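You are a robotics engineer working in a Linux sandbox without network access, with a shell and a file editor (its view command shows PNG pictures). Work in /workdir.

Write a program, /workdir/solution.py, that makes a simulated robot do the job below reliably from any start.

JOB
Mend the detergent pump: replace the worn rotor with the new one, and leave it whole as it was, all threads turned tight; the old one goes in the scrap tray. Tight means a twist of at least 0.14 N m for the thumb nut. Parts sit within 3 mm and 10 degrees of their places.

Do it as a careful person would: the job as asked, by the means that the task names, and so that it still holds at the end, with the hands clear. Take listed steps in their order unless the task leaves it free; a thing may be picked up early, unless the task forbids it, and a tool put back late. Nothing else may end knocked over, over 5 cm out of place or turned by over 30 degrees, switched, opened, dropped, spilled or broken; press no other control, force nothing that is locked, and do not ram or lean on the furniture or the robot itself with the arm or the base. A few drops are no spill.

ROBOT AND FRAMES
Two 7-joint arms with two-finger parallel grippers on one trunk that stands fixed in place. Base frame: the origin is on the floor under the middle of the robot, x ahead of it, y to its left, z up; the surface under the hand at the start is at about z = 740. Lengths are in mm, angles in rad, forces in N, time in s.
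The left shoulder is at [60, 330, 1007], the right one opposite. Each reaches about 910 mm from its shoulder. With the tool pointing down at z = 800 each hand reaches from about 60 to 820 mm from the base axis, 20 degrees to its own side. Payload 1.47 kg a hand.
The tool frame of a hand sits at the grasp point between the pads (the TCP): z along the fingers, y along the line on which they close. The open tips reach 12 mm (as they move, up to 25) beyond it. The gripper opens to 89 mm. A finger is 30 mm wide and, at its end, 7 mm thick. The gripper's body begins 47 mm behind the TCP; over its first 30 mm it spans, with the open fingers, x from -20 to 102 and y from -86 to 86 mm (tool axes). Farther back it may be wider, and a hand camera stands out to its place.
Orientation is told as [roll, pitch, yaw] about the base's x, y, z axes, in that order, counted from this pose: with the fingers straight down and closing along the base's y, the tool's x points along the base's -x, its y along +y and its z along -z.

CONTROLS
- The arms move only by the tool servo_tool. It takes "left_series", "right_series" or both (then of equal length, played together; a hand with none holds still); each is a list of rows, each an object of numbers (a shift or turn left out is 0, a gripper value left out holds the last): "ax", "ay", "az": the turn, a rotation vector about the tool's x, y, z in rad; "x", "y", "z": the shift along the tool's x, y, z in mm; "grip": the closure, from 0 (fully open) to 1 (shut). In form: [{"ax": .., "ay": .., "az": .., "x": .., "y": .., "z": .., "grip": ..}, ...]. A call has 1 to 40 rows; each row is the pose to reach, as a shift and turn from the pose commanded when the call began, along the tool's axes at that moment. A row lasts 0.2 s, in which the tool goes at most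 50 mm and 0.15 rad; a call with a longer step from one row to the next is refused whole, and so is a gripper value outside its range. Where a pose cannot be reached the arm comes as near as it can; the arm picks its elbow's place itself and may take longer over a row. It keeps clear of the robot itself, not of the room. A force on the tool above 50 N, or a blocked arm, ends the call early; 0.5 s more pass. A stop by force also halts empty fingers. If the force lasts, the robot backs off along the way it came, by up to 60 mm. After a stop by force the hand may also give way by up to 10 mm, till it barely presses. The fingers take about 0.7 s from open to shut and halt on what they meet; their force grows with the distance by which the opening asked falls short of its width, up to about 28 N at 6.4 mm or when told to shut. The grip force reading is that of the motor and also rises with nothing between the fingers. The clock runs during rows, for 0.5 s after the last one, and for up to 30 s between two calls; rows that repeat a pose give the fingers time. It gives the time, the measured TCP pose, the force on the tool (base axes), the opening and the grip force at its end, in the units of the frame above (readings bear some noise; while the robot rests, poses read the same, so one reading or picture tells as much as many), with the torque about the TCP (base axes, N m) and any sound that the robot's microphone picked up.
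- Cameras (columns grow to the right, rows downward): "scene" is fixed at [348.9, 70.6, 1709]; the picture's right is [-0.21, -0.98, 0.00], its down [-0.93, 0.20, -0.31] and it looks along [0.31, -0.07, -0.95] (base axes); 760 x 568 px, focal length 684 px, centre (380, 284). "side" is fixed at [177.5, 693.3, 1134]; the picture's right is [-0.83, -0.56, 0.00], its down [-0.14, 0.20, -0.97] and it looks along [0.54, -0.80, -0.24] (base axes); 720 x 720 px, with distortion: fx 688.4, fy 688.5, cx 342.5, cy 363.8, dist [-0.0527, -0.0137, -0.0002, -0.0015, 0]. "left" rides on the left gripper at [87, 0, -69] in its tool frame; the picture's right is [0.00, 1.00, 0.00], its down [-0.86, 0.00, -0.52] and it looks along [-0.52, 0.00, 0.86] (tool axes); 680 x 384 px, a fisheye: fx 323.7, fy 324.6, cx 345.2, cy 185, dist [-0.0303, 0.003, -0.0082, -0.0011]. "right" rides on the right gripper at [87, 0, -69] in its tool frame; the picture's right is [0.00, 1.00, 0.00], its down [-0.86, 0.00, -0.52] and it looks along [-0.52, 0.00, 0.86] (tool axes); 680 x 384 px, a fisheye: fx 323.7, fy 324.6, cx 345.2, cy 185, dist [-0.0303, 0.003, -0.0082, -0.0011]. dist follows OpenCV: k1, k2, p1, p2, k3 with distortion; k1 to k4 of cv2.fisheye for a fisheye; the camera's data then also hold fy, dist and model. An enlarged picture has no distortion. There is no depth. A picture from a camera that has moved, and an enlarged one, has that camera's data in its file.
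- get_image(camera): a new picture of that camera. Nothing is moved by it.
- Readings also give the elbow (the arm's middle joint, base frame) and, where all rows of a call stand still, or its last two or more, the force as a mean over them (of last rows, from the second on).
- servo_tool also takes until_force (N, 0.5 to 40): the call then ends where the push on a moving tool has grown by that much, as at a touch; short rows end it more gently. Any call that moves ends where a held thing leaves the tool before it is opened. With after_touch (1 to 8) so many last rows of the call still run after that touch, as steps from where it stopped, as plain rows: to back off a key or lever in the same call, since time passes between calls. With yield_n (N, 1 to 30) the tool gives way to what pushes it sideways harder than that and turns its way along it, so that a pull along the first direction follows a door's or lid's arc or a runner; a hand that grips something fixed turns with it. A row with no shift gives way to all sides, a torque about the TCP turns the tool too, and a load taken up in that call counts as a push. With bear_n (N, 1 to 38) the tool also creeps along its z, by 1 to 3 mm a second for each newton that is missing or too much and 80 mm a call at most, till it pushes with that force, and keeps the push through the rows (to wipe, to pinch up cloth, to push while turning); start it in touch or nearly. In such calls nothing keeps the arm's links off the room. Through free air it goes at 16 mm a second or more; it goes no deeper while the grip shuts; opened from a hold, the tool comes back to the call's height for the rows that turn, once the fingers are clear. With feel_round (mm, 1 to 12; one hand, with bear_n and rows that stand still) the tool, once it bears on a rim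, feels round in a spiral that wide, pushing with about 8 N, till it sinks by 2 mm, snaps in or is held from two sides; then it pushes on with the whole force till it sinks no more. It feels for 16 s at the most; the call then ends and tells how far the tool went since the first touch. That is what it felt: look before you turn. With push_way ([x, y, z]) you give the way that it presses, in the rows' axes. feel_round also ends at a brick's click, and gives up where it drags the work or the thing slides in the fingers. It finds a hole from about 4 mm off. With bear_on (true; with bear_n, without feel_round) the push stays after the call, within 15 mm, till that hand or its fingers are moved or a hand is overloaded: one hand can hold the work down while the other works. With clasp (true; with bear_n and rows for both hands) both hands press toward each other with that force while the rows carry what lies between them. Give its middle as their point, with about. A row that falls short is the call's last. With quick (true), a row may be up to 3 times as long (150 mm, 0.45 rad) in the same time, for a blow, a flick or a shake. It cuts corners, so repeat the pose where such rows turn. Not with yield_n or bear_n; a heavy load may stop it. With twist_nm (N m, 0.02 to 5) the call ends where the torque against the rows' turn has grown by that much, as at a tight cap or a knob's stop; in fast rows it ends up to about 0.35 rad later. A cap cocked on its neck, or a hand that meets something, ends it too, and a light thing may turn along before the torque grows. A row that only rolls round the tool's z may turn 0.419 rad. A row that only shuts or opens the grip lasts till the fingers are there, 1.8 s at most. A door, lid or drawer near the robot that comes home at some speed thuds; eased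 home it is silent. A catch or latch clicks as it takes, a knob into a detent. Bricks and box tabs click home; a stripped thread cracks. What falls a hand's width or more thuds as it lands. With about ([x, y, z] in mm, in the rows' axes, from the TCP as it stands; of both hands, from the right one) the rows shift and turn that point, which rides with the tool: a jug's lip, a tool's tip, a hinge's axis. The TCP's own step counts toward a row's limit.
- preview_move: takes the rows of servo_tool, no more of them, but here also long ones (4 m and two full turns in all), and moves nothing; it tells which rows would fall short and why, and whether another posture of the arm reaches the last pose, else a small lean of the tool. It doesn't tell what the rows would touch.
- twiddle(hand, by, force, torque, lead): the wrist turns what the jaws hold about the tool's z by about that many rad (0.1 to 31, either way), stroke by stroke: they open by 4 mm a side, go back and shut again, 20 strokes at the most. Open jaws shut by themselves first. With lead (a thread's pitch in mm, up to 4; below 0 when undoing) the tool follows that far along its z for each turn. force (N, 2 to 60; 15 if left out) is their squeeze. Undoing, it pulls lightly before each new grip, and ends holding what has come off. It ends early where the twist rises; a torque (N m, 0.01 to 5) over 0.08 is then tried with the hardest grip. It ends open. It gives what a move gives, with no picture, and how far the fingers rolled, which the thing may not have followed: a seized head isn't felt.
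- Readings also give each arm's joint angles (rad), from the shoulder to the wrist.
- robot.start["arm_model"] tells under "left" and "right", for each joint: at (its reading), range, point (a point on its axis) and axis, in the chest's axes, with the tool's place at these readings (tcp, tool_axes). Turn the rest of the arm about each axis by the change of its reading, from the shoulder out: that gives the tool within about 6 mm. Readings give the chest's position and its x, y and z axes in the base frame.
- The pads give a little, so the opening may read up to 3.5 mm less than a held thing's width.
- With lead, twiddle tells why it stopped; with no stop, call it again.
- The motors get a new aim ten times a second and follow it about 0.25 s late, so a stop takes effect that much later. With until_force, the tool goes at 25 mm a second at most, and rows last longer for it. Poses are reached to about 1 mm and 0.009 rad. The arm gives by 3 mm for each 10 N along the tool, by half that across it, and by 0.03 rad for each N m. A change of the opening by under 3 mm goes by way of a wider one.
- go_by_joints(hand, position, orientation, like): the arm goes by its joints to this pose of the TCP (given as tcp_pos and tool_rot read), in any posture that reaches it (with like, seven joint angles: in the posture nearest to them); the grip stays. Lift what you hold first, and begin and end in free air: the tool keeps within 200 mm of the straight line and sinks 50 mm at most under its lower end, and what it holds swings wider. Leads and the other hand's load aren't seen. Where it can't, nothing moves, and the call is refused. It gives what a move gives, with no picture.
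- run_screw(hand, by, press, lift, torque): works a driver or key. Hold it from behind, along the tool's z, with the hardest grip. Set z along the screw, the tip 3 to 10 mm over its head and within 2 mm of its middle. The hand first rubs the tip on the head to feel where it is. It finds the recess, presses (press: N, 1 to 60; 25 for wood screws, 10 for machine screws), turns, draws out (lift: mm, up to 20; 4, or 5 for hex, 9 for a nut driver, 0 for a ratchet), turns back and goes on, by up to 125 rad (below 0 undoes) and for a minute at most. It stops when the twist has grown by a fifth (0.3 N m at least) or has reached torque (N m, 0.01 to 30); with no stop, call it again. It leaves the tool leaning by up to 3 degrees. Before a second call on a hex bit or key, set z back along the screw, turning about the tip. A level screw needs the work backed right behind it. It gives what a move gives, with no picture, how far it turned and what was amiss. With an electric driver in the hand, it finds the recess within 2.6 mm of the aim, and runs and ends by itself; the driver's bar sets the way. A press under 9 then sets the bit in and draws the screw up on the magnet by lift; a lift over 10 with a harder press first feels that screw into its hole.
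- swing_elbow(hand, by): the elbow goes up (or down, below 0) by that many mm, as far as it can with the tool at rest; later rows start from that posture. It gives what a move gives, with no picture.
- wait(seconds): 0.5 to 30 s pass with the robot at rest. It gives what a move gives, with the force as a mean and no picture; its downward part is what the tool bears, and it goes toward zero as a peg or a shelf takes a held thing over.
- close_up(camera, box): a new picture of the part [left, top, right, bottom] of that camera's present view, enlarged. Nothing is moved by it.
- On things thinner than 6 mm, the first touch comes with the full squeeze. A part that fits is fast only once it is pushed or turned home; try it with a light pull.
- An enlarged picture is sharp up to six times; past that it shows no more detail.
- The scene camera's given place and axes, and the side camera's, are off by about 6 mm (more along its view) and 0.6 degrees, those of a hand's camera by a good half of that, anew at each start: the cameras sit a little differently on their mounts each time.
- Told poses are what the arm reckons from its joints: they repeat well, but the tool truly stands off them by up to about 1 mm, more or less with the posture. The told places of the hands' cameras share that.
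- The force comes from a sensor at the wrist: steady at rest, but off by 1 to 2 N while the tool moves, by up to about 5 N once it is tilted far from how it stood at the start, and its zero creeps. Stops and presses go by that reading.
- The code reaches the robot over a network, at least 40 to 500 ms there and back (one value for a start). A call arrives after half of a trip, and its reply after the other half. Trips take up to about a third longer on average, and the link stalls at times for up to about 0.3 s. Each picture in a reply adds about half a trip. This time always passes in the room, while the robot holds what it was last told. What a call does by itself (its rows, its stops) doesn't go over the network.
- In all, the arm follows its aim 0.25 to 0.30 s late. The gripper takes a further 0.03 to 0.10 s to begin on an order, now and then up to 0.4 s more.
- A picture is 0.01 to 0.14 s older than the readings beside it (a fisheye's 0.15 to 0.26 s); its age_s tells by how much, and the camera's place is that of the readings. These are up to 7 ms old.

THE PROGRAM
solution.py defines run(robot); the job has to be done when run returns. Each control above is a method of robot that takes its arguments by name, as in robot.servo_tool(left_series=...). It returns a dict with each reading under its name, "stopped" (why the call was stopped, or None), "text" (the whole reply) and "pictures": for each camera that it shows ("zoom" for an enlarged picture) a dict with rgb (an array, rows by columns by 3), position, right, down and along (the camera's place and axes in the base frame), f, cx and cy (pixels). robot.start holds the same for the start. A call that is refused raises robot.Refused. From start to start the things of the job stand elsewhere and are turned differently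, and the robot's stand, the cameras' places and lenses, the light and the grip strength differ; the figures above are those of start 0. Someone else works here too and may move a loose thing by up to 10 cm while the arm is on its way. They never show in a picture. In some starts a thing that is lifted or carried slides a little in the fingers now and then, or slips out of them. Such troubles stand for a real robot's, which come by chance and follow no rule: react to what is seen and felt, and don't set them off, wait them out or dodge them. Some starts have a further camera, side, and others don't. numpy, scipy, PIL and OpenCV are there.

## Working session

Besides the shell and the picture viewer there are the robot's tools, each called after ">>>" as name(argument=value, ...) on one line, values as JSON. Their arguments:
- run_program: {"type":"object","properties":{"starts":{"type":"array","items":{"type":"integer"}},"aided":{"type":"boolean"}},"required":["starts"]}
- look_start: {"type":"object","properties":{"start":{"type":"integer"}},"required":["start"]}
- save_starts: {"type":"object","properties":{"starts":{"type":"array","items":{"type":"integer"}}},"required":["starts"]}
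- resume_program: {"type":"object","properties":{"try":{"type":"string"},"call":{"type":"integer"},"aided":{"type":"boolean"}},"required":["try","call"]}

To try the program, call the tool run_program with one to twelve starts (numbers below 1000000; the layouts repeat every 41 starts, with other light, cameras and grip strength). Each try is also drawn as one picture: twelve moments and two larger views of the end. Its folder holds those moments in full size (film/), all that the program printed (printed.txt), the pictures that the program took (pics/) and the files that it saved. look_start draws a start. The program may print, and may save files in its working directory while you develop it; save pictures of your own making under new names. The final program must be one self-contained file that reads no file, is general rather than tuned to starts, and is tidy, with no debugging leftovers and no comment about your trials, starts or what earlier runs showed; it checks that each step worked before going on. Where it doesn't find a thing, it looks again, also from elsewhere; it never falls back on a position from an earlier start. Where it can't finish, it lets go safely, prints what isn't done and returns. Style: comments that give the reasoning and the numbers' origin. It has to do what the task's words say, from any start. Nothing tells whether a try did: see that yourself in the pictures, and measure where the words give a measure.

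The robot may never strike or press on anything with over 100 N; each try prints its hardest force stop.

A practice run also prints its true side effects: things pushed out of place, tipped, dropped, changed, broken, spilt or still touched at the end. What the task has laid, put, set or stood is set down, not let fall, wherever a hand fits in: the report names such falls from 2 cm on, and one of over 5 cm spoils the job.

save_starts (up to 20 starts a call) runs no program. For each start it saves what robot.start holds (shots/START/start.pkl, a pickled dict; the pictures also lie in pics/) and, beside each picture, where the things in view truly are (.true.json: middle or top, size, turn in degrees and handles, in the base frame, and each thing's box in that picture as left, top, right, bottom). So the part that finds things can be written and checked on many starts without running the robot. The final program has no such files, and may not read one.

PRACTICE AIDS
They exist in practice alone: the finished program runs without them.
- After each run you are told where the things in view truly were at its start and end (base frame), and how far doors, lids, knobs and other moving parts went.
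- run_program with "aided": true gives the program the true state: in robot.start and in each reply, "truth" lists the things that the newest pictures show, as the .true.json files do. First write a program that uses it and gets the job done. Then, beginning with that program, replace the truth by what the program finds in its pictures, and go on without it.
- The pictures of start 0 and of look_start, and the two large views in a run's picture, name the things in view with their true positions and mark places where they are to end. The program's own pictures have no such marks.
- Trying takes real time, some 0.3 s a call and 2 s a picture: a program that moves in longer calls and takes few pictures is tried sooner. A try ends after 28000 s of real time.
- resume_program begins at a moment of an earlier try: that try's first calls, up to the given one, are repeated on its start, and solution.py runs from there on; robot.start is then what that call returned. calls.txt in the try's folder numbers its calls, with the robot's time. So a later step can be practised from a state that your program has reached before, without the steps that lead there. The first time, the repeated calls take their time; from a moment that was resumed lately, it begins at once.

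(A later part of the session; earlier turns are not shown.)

```bash
cd /workdir && cat src/20_shapes.py src/30_fit.py src/35_colour.py
```

```text
# ---------------------------------------------------------------- shapes

# A tint weighs the logarithms of red, green and blue so that the thing's usual edge counts about 1.
DARK = np.array([-1.0, -1.0, -1.0]) / 0.9
GREEN = np.array([-0.6, 1.0, -0.4]) / 0.25 + 0.2 * DARK      # in shade little of its colour is left
RED = np.array([1.0, -0.6, -0.4]) / 0.3
WARM = np.array([1.0, 0.0, -1.0]) / 0.2
OCHRE = np.array([0.0, 1.0, -1.0]) / 0.2        # shows on the red tray as well as on the table
CLEAR = np.array([-1.3, -0.3, 0.9]) / 0.09      # the cover makes the table a little darker and bluer


class Solid:
    """A convex body. Without a tint it has no edges of its own and only stands in the way.

    Windows hide nothing; those that share one tint show only where they overlap, as the two ends
    of a hole do. With either, an edge counts whichever side of it has more of the tint.
    """

    def __init__(self, corners, tint=None, window=False, either=False):
        self.corners, self.tint, self.window, self.either = np.array(corners, float), tint, window, either
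        self.planes = np.unique(ConvexHull(self.corners).equations.round(5), axis=0)

    def entry(self, starts, ways, margin=0.0):
        """How far along their ways some rays enter the body, grown by margin; inf where they miss."""
        normals, offsets = self.planes[:, :3], self.planes[:, 3] - margin
        rate = ways @ normals.T
        rate = np.where(abs(rate) < 1e-9, 1e-9, rate)
        crossing = -(starts @ normals.T + offsets) / rate
        enters = np.where(rate < 0, crossing, 0).max(-1)
        leaves = np.where(rate > 0, crossing, np.inf).min(-1)
        return np.where(enters < leaves, enters, np.inf)


def lathe(profile, x=0.0, y=0.0):
    """The corners of a round body with these (radius, height) pairs."""
    turn = np.arange(32) * PI / 16
    return np.vstack([np.c_[x + r * np.cos(turn), y + r * np.sin(turn), np.full(32, z)] for r, z in profile])


def drum(radius, bottom, top, x=0.0, bevel=0.0):
    ends = [(radius - bevel, bottom), (radius - bevel, top)]
    return lathe(ends + ([(radius, bottom + bevel), (radius, top - bevel)] if bevel else []), x)


def disc(radius, height, x=0.0):
    return drum(radius, height, height + 0.02, x)


def block(xs, ys, zs, round_by=0.0):
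    """The corners of a box, its edges rounded by that radius."""
    signs = np.stack(np.meshgrid(*[[-1, 1]] * 3), -1).reshape(-1, 1, 3)
    ways = unit(np.stack(np.meshgrid(*[[0.0, 1.0]] * 3), -1).reshape(-1, 3)[1:])
    limits = np.array([xs, ys, zs], float)
    corners = limits.mean(1) + signs * (np.ptp(limits, axis=1) / 2 - round_by + round_by * ways)
    return np.unique(corners.reshape(-1, 3), axis=0)


def slab(half_x, half_y, height):
    return Solid(block((-half_x, half_x), (-half_y, half_y), (0, height)))


def lattice(solids, spacing):
    """Points that fill the boxes round these solids."""
    points = []
    for solid in solids:
        limits = zip(solid.corners.min(0), solid.corners.max(0))
        marks = [np.linspace(low, high, int((high - low) / spacing) + 2) for low, high in limits]
        points.append(np.stack(np.meshgrid(*marks), -1).reshape(-1, 3))
    return np.vstack(points)


def filling(solid):
    """Some points through a solid, most of them near its faces."""
    middle = solid.corners.mean(0)
    picks = np.linspace(0, len(solid.corners) - 1, 24).astype(int)
    return middle + (solid.corners[picks] - middle) * np.resize([0.92, 0.92, 0.5], (24, 1))


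# The sizes below were measured in enlarged pictures. Each thing's origin is under its middle.
# The pump's x runs through its studs, and these heights count from the table.
STUDS = (-48.0, 48.0)
STUD_TOP, SHAFT_TOP = 76.0, 60.0
ROTOR_SEAT, COVER_SEAT, NUT_SEAT = 46.0, 58.0, 62.0
NUT_FREE = 68.4          # where a nut rests on its stud before the thread takes it
KNOB_TOP = 80.0
PITCH = 1.0              # M6
TRAY_INSIDE, TRAY_FLOOR = (57.0, 47.0), 4.0


def nut_body(x=0.0, z=0.0):
    return Solid(lathe([(10.9, z + 5.9), (11.4, z + 6.9), (11.4, z + 15), (10.9, z + 16)], x), DARK)


def rotor_shape(tint):
    """The hub and the cross arm, with a grey pin and a roller at each end."""
    shape = [Solid(drum(7.9, 0, 25.2, bevel=0.5), tint),
             Solid(block((-20.9, 20.9), (-4.9, 4.9), (9.5, 12.3), 1.0), tint)]
    for x in (-16.5, 16.5):
        shape += [Solid(drum(1.8, 12.3, 12.7, x), -tint), Solid(drum(7, 0.5, 9.5, x))]
    return shape


def cover_shape(either):
    """The clear plate, its knob and its two holes."""
    shape = [Solid(block((-60.2, 60.2), (-36.1, 36.1), (0.1, 3.8), 0.3), CLEAR.copy(), True, either),
             Solid(lathe([(15.1, 4), (15.1, 19.8), (14.5, 20.8)]), CLEAR.copy(), True, either)]
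    for x in STUDS:
        hole = -CLEAR
        shape += [Solid(disc(3.85, z, x), hole, True, either) for z in (0, 4)]
    return shape


# Points along the cover's four sides, and the way out from each.
COVER_OUTWARD = np.repeat([[1, 0, 0], [-1, 0, 0], [0, 1, 0], [0, -1, 0]], 10, axis=0)
COVER_RIM = (COVER_OUTWARD + COVER_OUTWARD[:, [1, 0, 2]] * np.tile(np.linspace(-0.85, 0.85, 10), 4)[:, None]) * [60, 36, 0] + [0, 0, 2]
NUT = [nut_body(), Solid(drum(6, 0, 7), DARK), Solid(disc(3.4, 16.05), DARK.copy(), True)]
# The cream tube shows through the housing's rim. The body's glossy sides give no steady edge.
TUBE = [Solid(disc(28.1, 58), WARM, True), Solid(disc(28.2, 56.4), WARM, True)]
PUMP = TUBE + [nut_body(x, NUT_SEAT) for x in STUDS]
HOSES = np.array([[x, y, 52] for x in (-15, 15) for y in (48, 53, 58)], float)
# Body, feet, hoses, housing, posts and studs.
PUMP_BULK = [slab(62, 42, 46), slab(84, 12, 10), Solid(block((-20, 20), (0, 65), (0, 56))), Solid(drum(36, 0, COVER_SEAT))] + [
    Solid(drum(radius, 0, top, x)) for x in STUDS for radius, top in ((8, COVER_SEAT), (3, STUD_TOP))]
TRAY = [Solid(np.vstack([lathe([(9, 1), (10.1, 26.5)], x, y) for x in (-50.2, 50.2) for y in (-40.2, 40.2)]), RED)]
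TRAY_BULK = [slab(60, 50, TRAY_FLOOR)] + [
    Solid(block(xs, ys, (0, 28))) for side in (-1, 1)
    for xs, ys in ((sorted([57 * side, 60 * side]), (-50, 50)), ((-60, 60), sorted([47 * side, 50 * side])))]
# The leaflet is an A3 sheet that leans back along its x; its origin is at its lower edge.
SHEET = np.array([[x, y, z] for y in (-210, 210) for x, z in ((0, 0), (134, 265))], float)
LEAFLET = [Solid(np.vstack([SHEET, SHEET + [1, 0, 0]]), DARK * 4, either=True)]
LEAFLET_BULK = [Solid(np.vstack([SHEET, [[195, -210, 0], [195, 210, 0]]]))]


def finger_reach(opening):
    """How far the tips reach beyond the TCP; measured by touching the table at these openings."""
    return float(np.interp(opening, [0, 16, 22, 40, 62, 88.8], [24.7, 25.6, 25.3, 24.4, 21.3, 12.5]))


def fingers(opening):
    """The fingers in the tool's frame: on each side a thin tip, a thicker shank and the links."""
    tip, half = finger_reach(opening), opening / 2 - 0.3
    pieces = [(15, 7.5, tip, tip - 17), (15, 13, tip - 17, tip - 60), (18, 45, tip - 42, tip - 75)]
    return [Solid(block((-wide, wide), sorted([side * half, side * (half + thick)]), (back, front)), DARK)
            for side in (-1, 1) for wide, thick, front, back in pieces]


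# The gripper's body as the task gives it, the camera that stands out of it, and the wrist.
PALM = [Solid(block((-20, 45), (-86, 86), (-77, -47))), Solid(block((45, 112), (-30, 30), (-95, -47))),
        Solid(block((-45, 45), (-45, 45), (-290, -120)))]


@lru_cache
def hand_points(opening):
    """Points that stand for the hand's bulk, closest together at the tips."""
    return np.vstack([lattice(fingers(opening)[0::3], 8), lattice(fingers(opening) + PALM[:2], 22), lattice(PALM[2:], 50)])


# ---------------------------------------------------------------- fitting shapes to pictures

def outline(shape, eye, hiders, spacing):
    """The edges of a shape seen from eye, all in the shape's own frame.

    Gives points on the edges, points a little farther along them (the solid lies to the left),
    their tints, and whether either sign counts. hiders are (solid, pose) pairs in the way.
    """
    found = []
    for solid in shape:
        if solid.tint is None:
            continue
        rays = solid.corners - eye
        ahead = unit(rays.mean(0))
        side = unit(np.cross(ahead, [0.3, 0.9, 0.1]))
        flat = rays @ np.array([side, np.cross(ahead, side)]).T / (rays @ ahead)[:, None]
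        rim = solid.corners[ConvexHull(flat).vertices]
        rim = np.vstack([rim, rim[:1]])
        run = np.r_[0, np.cumsum(np.linalg.norm(np.diff(rim, axis=0), axis=1))]
        marks = np.arange(0.3, run[-1] - 0.3, np.clip(spacing, spacing * run[-1] / 200, run[-1] / 12))
        here, onward = (np.stack([np.interp(marks + on, run, rim[:, i]) for i in range(3)], 1) for on in (0, 0.2))
        keep = np.ones(len(here), bool)
        for other in shape:
            alike = other.tint is solid.tint
            if other is solid or (other.window and not alike):
                continue
            entry = other.entry(eye, here - eye)
            # Against its own colour an edge doesn't show, be the other solid before or behind it.
            keep &= np.isfinite(entry) == other.window if alike else entry > 0.999
        for other, where in hiders:
            back = inverse(where)
            entry = other.entry(carry(back, eye), (here - eye) @ back[:3, :3].T)
            # The black fingers spoil an edge from behind as well.
            keep &= np.isinf(entry) if other.tint is DARK else entry > 1
        count = keep.sum()
        found.append((here[keep], onward[keep], np.tile(solid.tint, (count, 1)), np.full(count, solid.either)))
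    return [np.concatenate(column) for column in zip(*found)]


class Edges:
    """A shape's expected edges in one view."""

    def __init__(self, view, shape, where, spacing=1.0):
        back = inverse(where)
        hiders = [(solid, back @ place) for solid, place in view.hiders]
        self.view = view
        points, onward, tints, either = outline(shape, carry(back, view.camera[:3, 3]), hiders, spacing)
        pixels = view.pixels(carry(where, points))
        inside = ((pixels > 3) & (pixels < np.array(view.log.shape[1::-1]) - 3)).all(1)
        along = unit(view.pixels(carry(where, onward)) - pixels)[inside]
        self.points, self.pixels, self.tints, self.either = (a[inside] for a in (points, pixels, tints, either))
        self.outward = np.stack([along[:, 1], -along[:, 0]], 1)
        self.scale = view.scale(where[:3, 3])

    def contrast(self, pixels, half):
        """How much more of its tint lies just inside each point than just outside; 1 is a full edge."""
        step = (half * self.outward).reshape(len(pixels), *[1] * (pixels.ndim - 2), 2)
        change = sample(self.view.log, pixels - step) - sample(self.view.log, pixels + step)
        contrast = np.nan_to_num(np.einsum("n...c,nc->n...", change, self.tints))
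        contrast[self.either] = abs(contrast[self.either])
        return contrast

    def match(self, reach):
        """Seeks each point's edge within reach (mm) along its normal; gives weights, 0 where none is clear."""
        steps = np.arange(-np.ceil(reach * self.scale) - 2, np.ceil(reach * self.scale) + 2.1, 0.5)
        line = self.pixels[:, None] + steps[:, None] * self.outward[:, None]
        contrast = self.contrast(line, 1.5)
        peak = np.zeros_like(contrast, bool)
        peak[:, 1:-1] = (contrast[:, 1:-1] >= contrast[:, :-2]) & (contrast[:, 1:-1] > contrast[:, 2:])
        nearness = np.exp(-(steps / steps[-1]) ** 2)
        best = np.argmax(np.where(peak, np.minimum(contrast, 1 + 0.2 * contrast) * nearness, 0), 1)
        rows = np.arange(len(best))
        self.clear = peak[rows, best] & (contrast[rows, best] > 0.25)
        best = np.clip(best, 1, len(steps) - 2)
        before, top, after = (contrast[rows, best + i] for i in (-1, 0, 1))
        offset = steps[best] + 0.25 * (after - before) / np.maximum(2 * top - before - after, 1e-6)
        self.found = self.pixels + offset[:, None] * self.outward
        return np.sqrt(np.clip(top, 0, 1)) * self.clear

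    def misfit(self, where):
        """How far (mm) outside the shape's edges the found ones lie."""
        pixels = self.view.pixels(carry(where, self.points))
        return np.where(self.clear, ((self.found - pixels) * self.outward).sum(1) / self.scale, 0)


def search(view, shape, poses, span, step):
    """Slides each of the poses over a level square of that half-width; the best pose and its score."""
    marks = np.arange(-span, span + step / 2, step)
    shifts = np.stack(np.meshgrid(marks, marks, [0]), -1).reshape(-1, 3)
    best, best_score = poses[0], 0.0
    for where in poses:
        edges = Edges(view, shape, where, spacing=2.0)
        if len(edges.points) < 10:
            continue
        pixels = view.pixels(carry(where, edges.points)[:, None] + shifts)
        scores = np.clip(edges.contrast(pixels, max(1.5, 0.7 * step * edges.scale)), -0.5, 1).mean(0)
        if scores.max() > best_score:
            best, best_score = pose(shifts[scores.argmax()]) @ where, scores.max()
    return best, best_score


def fit(views, shape, guess, spread, reach=1.5, pivot=None):
    """Fits a shape to the edges in some views; its pose, and the share of its outline that met an edge.

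    spread tells how far it may be from the guess: three shifts and three turns, in the axes of
    pivot (a pose), or else in its own.
    """
    pivot = guess if pivot is None else pivot
    from_pivot = inverse(pivot) @ guess
    # A seventh unknown swells the outline evenly: blur does that, and it must not pass for nearness.
    spread = np.r_[spread, 0.1]

    def placed(unknowns):
        return pivot @ nudge(unknowns * spread) @ from_pivot

    def misfit(unknowns):
        where = placed(unknowns)
        return np.concatenate([edges.misfit(where) for edges in seen]) - unknowns[6] * spread[6]

    def residuals(unknowns):
        # Cauchy's loss, so that a point that took a shadow or a glint for its edge pulls little.
        off = misfit(unknowns) * weights
        return np.r_[np.sign(off) * width * np.sqrt(np.log1p((off / width) ** 2)) / 0.25, unknowns]

    unknowns = np.zeros(7)
    for share in (1, 0.6, 0.35, 0.25):
        seen = [Edges(view, shape, placed(unknowns)) for view in views]
        seen = [edges for edges in seen if len(edges.points) >= 10]
        if len(seen) <= len(views) // 2:
            return guess, 0.0
        weights = np.concatenate([edges.match(max(reach * share, 0.4)) for edges in seen])
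        width = max(0.4 * reach * share, 0.12, 0.5 / seen[0].scale)
        unknowns = least_squares(residuals, unknowns + 1e-3, method="lm", max_nfev=100).x
    met = (weights > 0) & (abs(misfit(unknowns)) < max(0.3, 1 / seen[0].scale))
    return placed(unknowns), float(met.mean())


# ---------------------------------------------------------------- colour maps

MAP = np.stack(np.meshgrid(np.arange(200, 1100, 2.0), np.arange(-700, 700, 2.0), [0], indexing="ij"), -1)[:, :, 0]


class Colours:
    """The colours in a wide view, told against that of the table at that level."""

    def __init__(self, view, level):
        self.view, self.level = view, level
        # Most of what lies 350 to 850 mm ahead of the robot is bare table.
        table = np.nanmedian(sample(view.log, view.pixels(MAP[75:325, 100:600] + [0, 0, level])), axis=(0, 1))
        red, green, blue = np.moveaxis(view.log - table, -1, 0)
        light, warmth = (red + green + blue) / 3, red - blue
        leaf, ruby = green - 0.6 * red - 0.4 * blue, red - 0.6 * green - 0.4 * blue
        # Each limit is about half of what the thing shows; the floor's tiles stay under 0.55 red.
        masks = {
            "red": ruby > 0.6,
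            "green": leaf > 0.22,
            "blue": (warmth < -0.18) & (leaf < 0.2) & (light < -0.15),
            "brown": (warmth > 0.3) & (green - blue > 0.17),
            "black": (light < -0.65) & (abs(warmth) < 0.25) & (leaf < 0.15),
            "bare": (abs(light) < 0.5) & (abs(warmth) < 0.15) & (abs(leaf) < 0.1),
        }
        self.masks = {colour: mask.astype(np.float32) for colour, mask in masks.items()}
        self.veil = np.exp(table) * [0.70, 0.78, 0.84]
        self.rgb = np.exp(view.log)

    def shows(self, colour, points):
        return sample(self.masks[colour], self.view.pixels(points)) > 0.5

    def blobs(self, colour, height, least, most=np.inf, bridge=2):
        """The patches of a colour, laid on the map at that height, with an area (mm2) between these limits."""
        mask = ndimage.binary_opening(self.shows(colour, MAP + [0, 0, self.level + height]))
        labels, count = ndimage.label(ndimage.binary_dilation(mask, iterations=bridge))
        areas = 4 * np.bincount(labels[mask], minlength=count + 1)
        return [MAP[mask & (labels == i)] for i in np.flatnonzero((areas > least) & (areas < most))]

    def veiled(self, inner, outer):
        """How well (0 to 1) each inner point looks like its outer one seen through the cover.

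        The cover draws every colour 28 % of the way toward a bluish grey. Hue counts double, as
        shadows hardly change it.
        """
        inner, outer = (sample(self.rgb, self.view.pixels(points)) for points in (inner, outer))
        due = 0.28 * (self.veil - outer)
        off, due = (((change @ [[1 / 3, 2], [1 / 3, 0], [1 / 3, -2]]) ** 2).sum(-1) for change in (inner - outer - due, due))
        return np.nan_to_num(np.clip(1 - off / np.maximum(due, 100), 0, 1) * np.minimum(due / 100, 1))


def turned(place, period, step):
    """Poses at one place, in steps of yaw over a shape's period."""
    return [pose(place, yaw) for yaw in np.arange(0, max(period, step), step)]
```

```bash
cd /workdir && cat dev/x3.py dev/hook.py dev/rep.py dev/ed.py; ls runs | tail -25
```

```text
_D=dict(plan=None,count={})
_travel=Bench.travel
def _tv(s,h,tool,opening=None):
    if _D['plan'] is None:
        r=np.random.default_rng(int(abs(h.robot.start['left_tcp_pos'][0]*100)))
        P={}
        k=int(r.integers(4)); P['thumb nut',k]=r.uniform(0,0.7) if k<2 else r.uniform(0.4,1)
        k=int(r.integers(2)); P['cover',k]=r.uniform(0.15,0.45) if k==0 else r.uniform(0.55,0.85)
        if r.random()<0.5: P['worn rotor',0]=r.uniform(0,0.4)
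        else: P['new rotor',-1]=r.uniform(0.55,1)
        _D['plan']=P; _log('PLAN',P)
    if h.load:
        n=h.load.name; by=_sys._getframe(1).f_code.co_name; by2=_sys._getframe(2).f_code.co_name
        if by2!='fetch' and by!='hand_over':
            c=_D['count'].get(n,0); _D['count'][n]=c+1
            if n=='new rotor' and by=='put_on': c=-1
            if (n,c) in _D['plan']: _S['drop']=_D['plan'].pop((n,c))
    try: return _travel(s,h,tool,opening)
    finally: _S['drop']=None
Bench.travel=_tv
_wrap(Bench,'pinch',lambda s,r,p:_log('PINCH',p.name,r.side,r.opening,_yt(p.where)))
_wrap(Bench,'hand_over',lambda s,r,g:_log('HANDOVER',g.side,'->',r.side,r.opening))


# ======== development hooks
import pickle as _pk, sys as _sys, traceback as _tb
np.set_printoptions(suppress=True,precision=2,linewidth=170)
_S=dict(t=0,n=0,calls=0,truth=[],job=None)
_logf=open('log.txt','w')
def _log(*a): print('%6.1f c%d'%(_S['t'],_S['calls']),*a,file=_logf,flush=True)
_print=print
def print(*a,**k):
    _print(*a,**k)
    if 'file' not in k: _log('PRINT',*a)
def _yt(w): return '%s y%.1f t%.1f'%(w[:3,3].round(1),np.degrees(yaw_of(w)),np.degrees(tilt_of(w)))
def _tr(name,near):
    ts=[t for t in _S['truth'] if 'centre' in t and t['name']=={'cover':'pump cover'}.get(name,name)]
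    if not ts: return ''
    t=min(ts,key=lambda t:gap(t['centre'],near)); return '| T %s z%s y%s t%s'%(t['centre'][:2],t['foot_top_z'][0],t['yaw'],t['tilt'])
class _Robot:
    def __init__(s,r): s.r=r; s.start=r.start; s.Refused=r.Refused
    def __getattr__(s,k):
        f=getattr(s.r,k)
        def g(**kw):
            if k=='servo_tool' and _S.get('drop') is not None and len(kw)==1:
                key=list(kw)[0]; rows=kw[key]
                if len(rows)>5 and 'grip' not in rows[0]:
                    i=min(int(_S['drop']*len(rows)),len(rows)-1); _S['drop']=None
                    wd=s.w[key[:-7]]; rows=[dict(r) for r in rows]
                    for r in rows[i:i+2]: r['grip']=1-(wd+8)/88.8
                    rows[min(i+2,len(rows)-1)]['grip']=1
                    if i+2>=len(rows): rows[-1]['grip']=1-(wd+8)/88.8
                    _log('DROP at row',i,'of',len(rows)); f(**{key:rows}); _S['calls']+=1
                    kw={key:[{'grip':1}]}
            rep=f(**kw)
            if 'left_gripper_width' in rep: s.w={h:rep[h+'_gripper_width'] for h in ('left','right')}
            _S['calls']+=1; _S['t']=rep.get('t',_S['t'])
            if rep.get('truth'): _S['truth']=rep['truth']
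            if k=='servo_tool':
                side='left' if 'left_series' in kw else 'right'; o={a:b for a,b in kw.items() if 'series' not in a}
                ex=[l for l in rep['text'].split('\n') if not l.startswith(('right_','chest','t:','left_','left joints','right joints','stopped'))]
                _log('   .',side[0],len(kw[side+'_series']),o or '',rep[side+'_tcp_pos'],'j',np.round(rep[side+'_joint angles'],2),'w',rep[side+'_gripper_width'],'F',rep[side+'_force'],'M',rep[side+'_moment'],(rep['stopped'] or '')[:160],' '.join(ex)[:200])
            if k=='go_by_joints': _log('GO',kw['hand'],rep[kw['hand']+'_joint angles'])
            return rep
        return g
def _pack(view):
    lens={k2:(v if k2!='rgb' else None) for k2,v in view.lens.items()}
    return dict(lens=lens,png=cv2.imencode('.png',view.lens['rgb'])[1],camera=view.camera,hiders=[(s.corners,w2) for s,w2 in view.hiders],truth=_S['truth'])
_fit=fit
def fit(views,shape,guess,spread,*a,**k):
    w,q=_fit(views,shape,guess,spread,*a,**k); view=views[0]
    if len(views)>1: return w,q
    if _S.get('view') is not view:
        _S['view']=view; _S['n']+=1
        _pk.dump(dict(_pack(view),guess=guess,by=_sys._getframe(1).f_code.co_name),open('v%03d.pkl'%_S['n'],'wb'))
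    _log('  fit v%03d'%_S['n'],_sys._getframe(1).f_code.co_name,'q%.2f'%q,_yt(w),'moved',(w[:3,3]-guess[:3,3]))
    return w,q
def _wrap(cls,name,after):
    f=getattr(cls,name)
    def g(s,*a,**k):
        r=f(s,*a,**k); after(s,r,*a,**k); return r
    setattr(cls,name,g)
_wrap(Bench,"spot",lambda s,r,h,p,span,**k:_log('SPOT',p.name,_yt(p.where),_tr(p.name,p.where[:3,3])))
_wrap(Bench,'hunt',lambda s,r,p:_log('HUNT',p.name,_yt(p.where),_tr(p.name,p.where[:3,3])))
_wrap(Bench,'check_hold',lambda s,r,h:_log('HOLD',h.load.name,_yt(DOWN@h.held),'at',_yt(h.tool@h.held),_tr(h.load.name,h.tool[:3,3])))
_wrap(Bench,'measure_pump',lambda s,r:_log('PUMP',_yt(s.pump),_tr('cover',s.pump[:3,3]),'mount',s.worker.mount[:3,3],'leaflet',s.leaflet is not None and _yt(s.leaflet)))
_wrap(Job,'measure_nut',lambda s,r,h,n:_log('NUT %.2f'%r,_tr(n.name,n.where[:3,3])))
_persist=Job.persist
def _p(s,step,*a):
    _log('STEP',step.__name__,[getattr(x,'name',x) for x in a]); _S['job']=s
    return _persist(s,step,*a)
Job.persist=_p
_run=run
def run(robot):
    try: _run(_Robot(robot))
    except Exception: _log(_tb.format_exc()); raise
    _print('t',_S['t'],'views',_S['n'])
_snug=Job.snug
def _s(s,h,n,z):
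    tw=[]; f=h.read
    def rd(rep): f(rep); tw.append((round(h.moment[2]-z,2),h.opening))
    h.read=rd
    try: r=_snug(s,h,n,z)
    finally: del h.read
    _log('SNUG',r,'zero',z,'j7',h.wrist,' '.join('%.2f/%.1f'%t for t in tw)); return r
Job.snug=_s
_Mi=Mishap.__init__
def _mi(s,*a):
    _Mi(s,*a); _log('MISHAP',*a,[(t['name'],t['centre'],t['yaw'],t['tilt']) for t in _S['truth'] if 'centre' in t and t['name']!='leaflet'])
Mishap.__init__=_mi
_around=Bench.around
def _a(s,*a,**k):
    r=_around(s,*a,**k)
    if _sys._getframe(1).f_code.co_name=='examine':
        _S['n']+=1; _pk.dump(dict(views=[_pack(v) for v in r],args=a[1:],level=s.level,pump=s.pump),open('e%03d.pkl'%_S['n'],'wb'))
    return r
Bench.around=_a
_wrap(Bench,'examine',lambda s,r,p,pl:_log('EXAM e%03d'%_S['n'],p.name,pl,r is not None and _yt(r),r is not None and _tr(p.name,r[:3,3])))
_plan=Bench.pick
def _pk2(s,h,p,st):
    pl=s.plan_grip(h,p,st)
    _log('PICK',h.side,p.name,'straight' if st else 'any','fallen' if p.fallen else '',_yt(p.where),pl and (h.stance(pl[1]),pl[2],'slant %.2f'%slant_of(inverse(pl[1])@p.where)))
    return _plan(s,h,p,st)
Bench.pick=_pk2
import sys,glob,re
for d in sorted(glob.glob('/workdir/runs/%s_*'%sys.argv[1]),key=lambda d:int(d.split('start')[1])):
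    try: L=open(d+'/log.txt').read().split('\n')
    except Exception: print(d,'no log'); continue
    print('==',d.split('/')[-1],open(d+'/printed.txt').read().strip().split('\n')[-2:])
    for l in L:
        if re.search('MISHAP|DROP|PINCH|HANDOVER|EXAM|any fallen|Error',l) or ('PICK' in l and ' any ' in l): print('  ',re.sub(r"\[\('.*",'',l)[:int(sys.argv[2]) if len(sys.argv)>2 else 170])
    qs={}
    for l in L:
        m=re.search(r'fit v\d+ (\S+) q(\S+)',l)
        if m and m[1] in('spot','check_seat','circle','recognise'): qs.setdefault(m[1],[]).append(float(m[2]))
    print('    minq',{k:sorted(v)[:2] for k,v in qs.items()},'snug',[l.split()[-1].split('/')[0] for l in L if 'SNUG True' in l],'nut',[l.split('NUT ')[1][:5] for l in L if ' NUT ' in l])
def sub(f,a,b):
    f='/workdir/src/'+f if '/' not in f else f
    s=open(f).read(); assert s.count(a)==1,(f,a[:60],s.count(a)); open(f,'w').write(s.replace(a,b))
def between(f,a,b,new):
    f='/workdir/src/'+f if '/' not in f else f
    s=open(f).read(); assert s.count(a)==1,(f,a,s.count(a)); i=s.index(a); j=s.index(b,i+1) if b else len(s); open(f,'w').write(s[:i]+new+s[j:])
019_start50
019_start51
019_start52
019_start53
019_start54
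019_start55
019_start56
020_start82
020_start83
020_start84
020_start85
020_start86
020_start87
020_start88
020_start89
021_start83
021_start84
021_start86
021_start89
021_start90
021_start91
021_start92
021_start93
021_start94
021_start95
```

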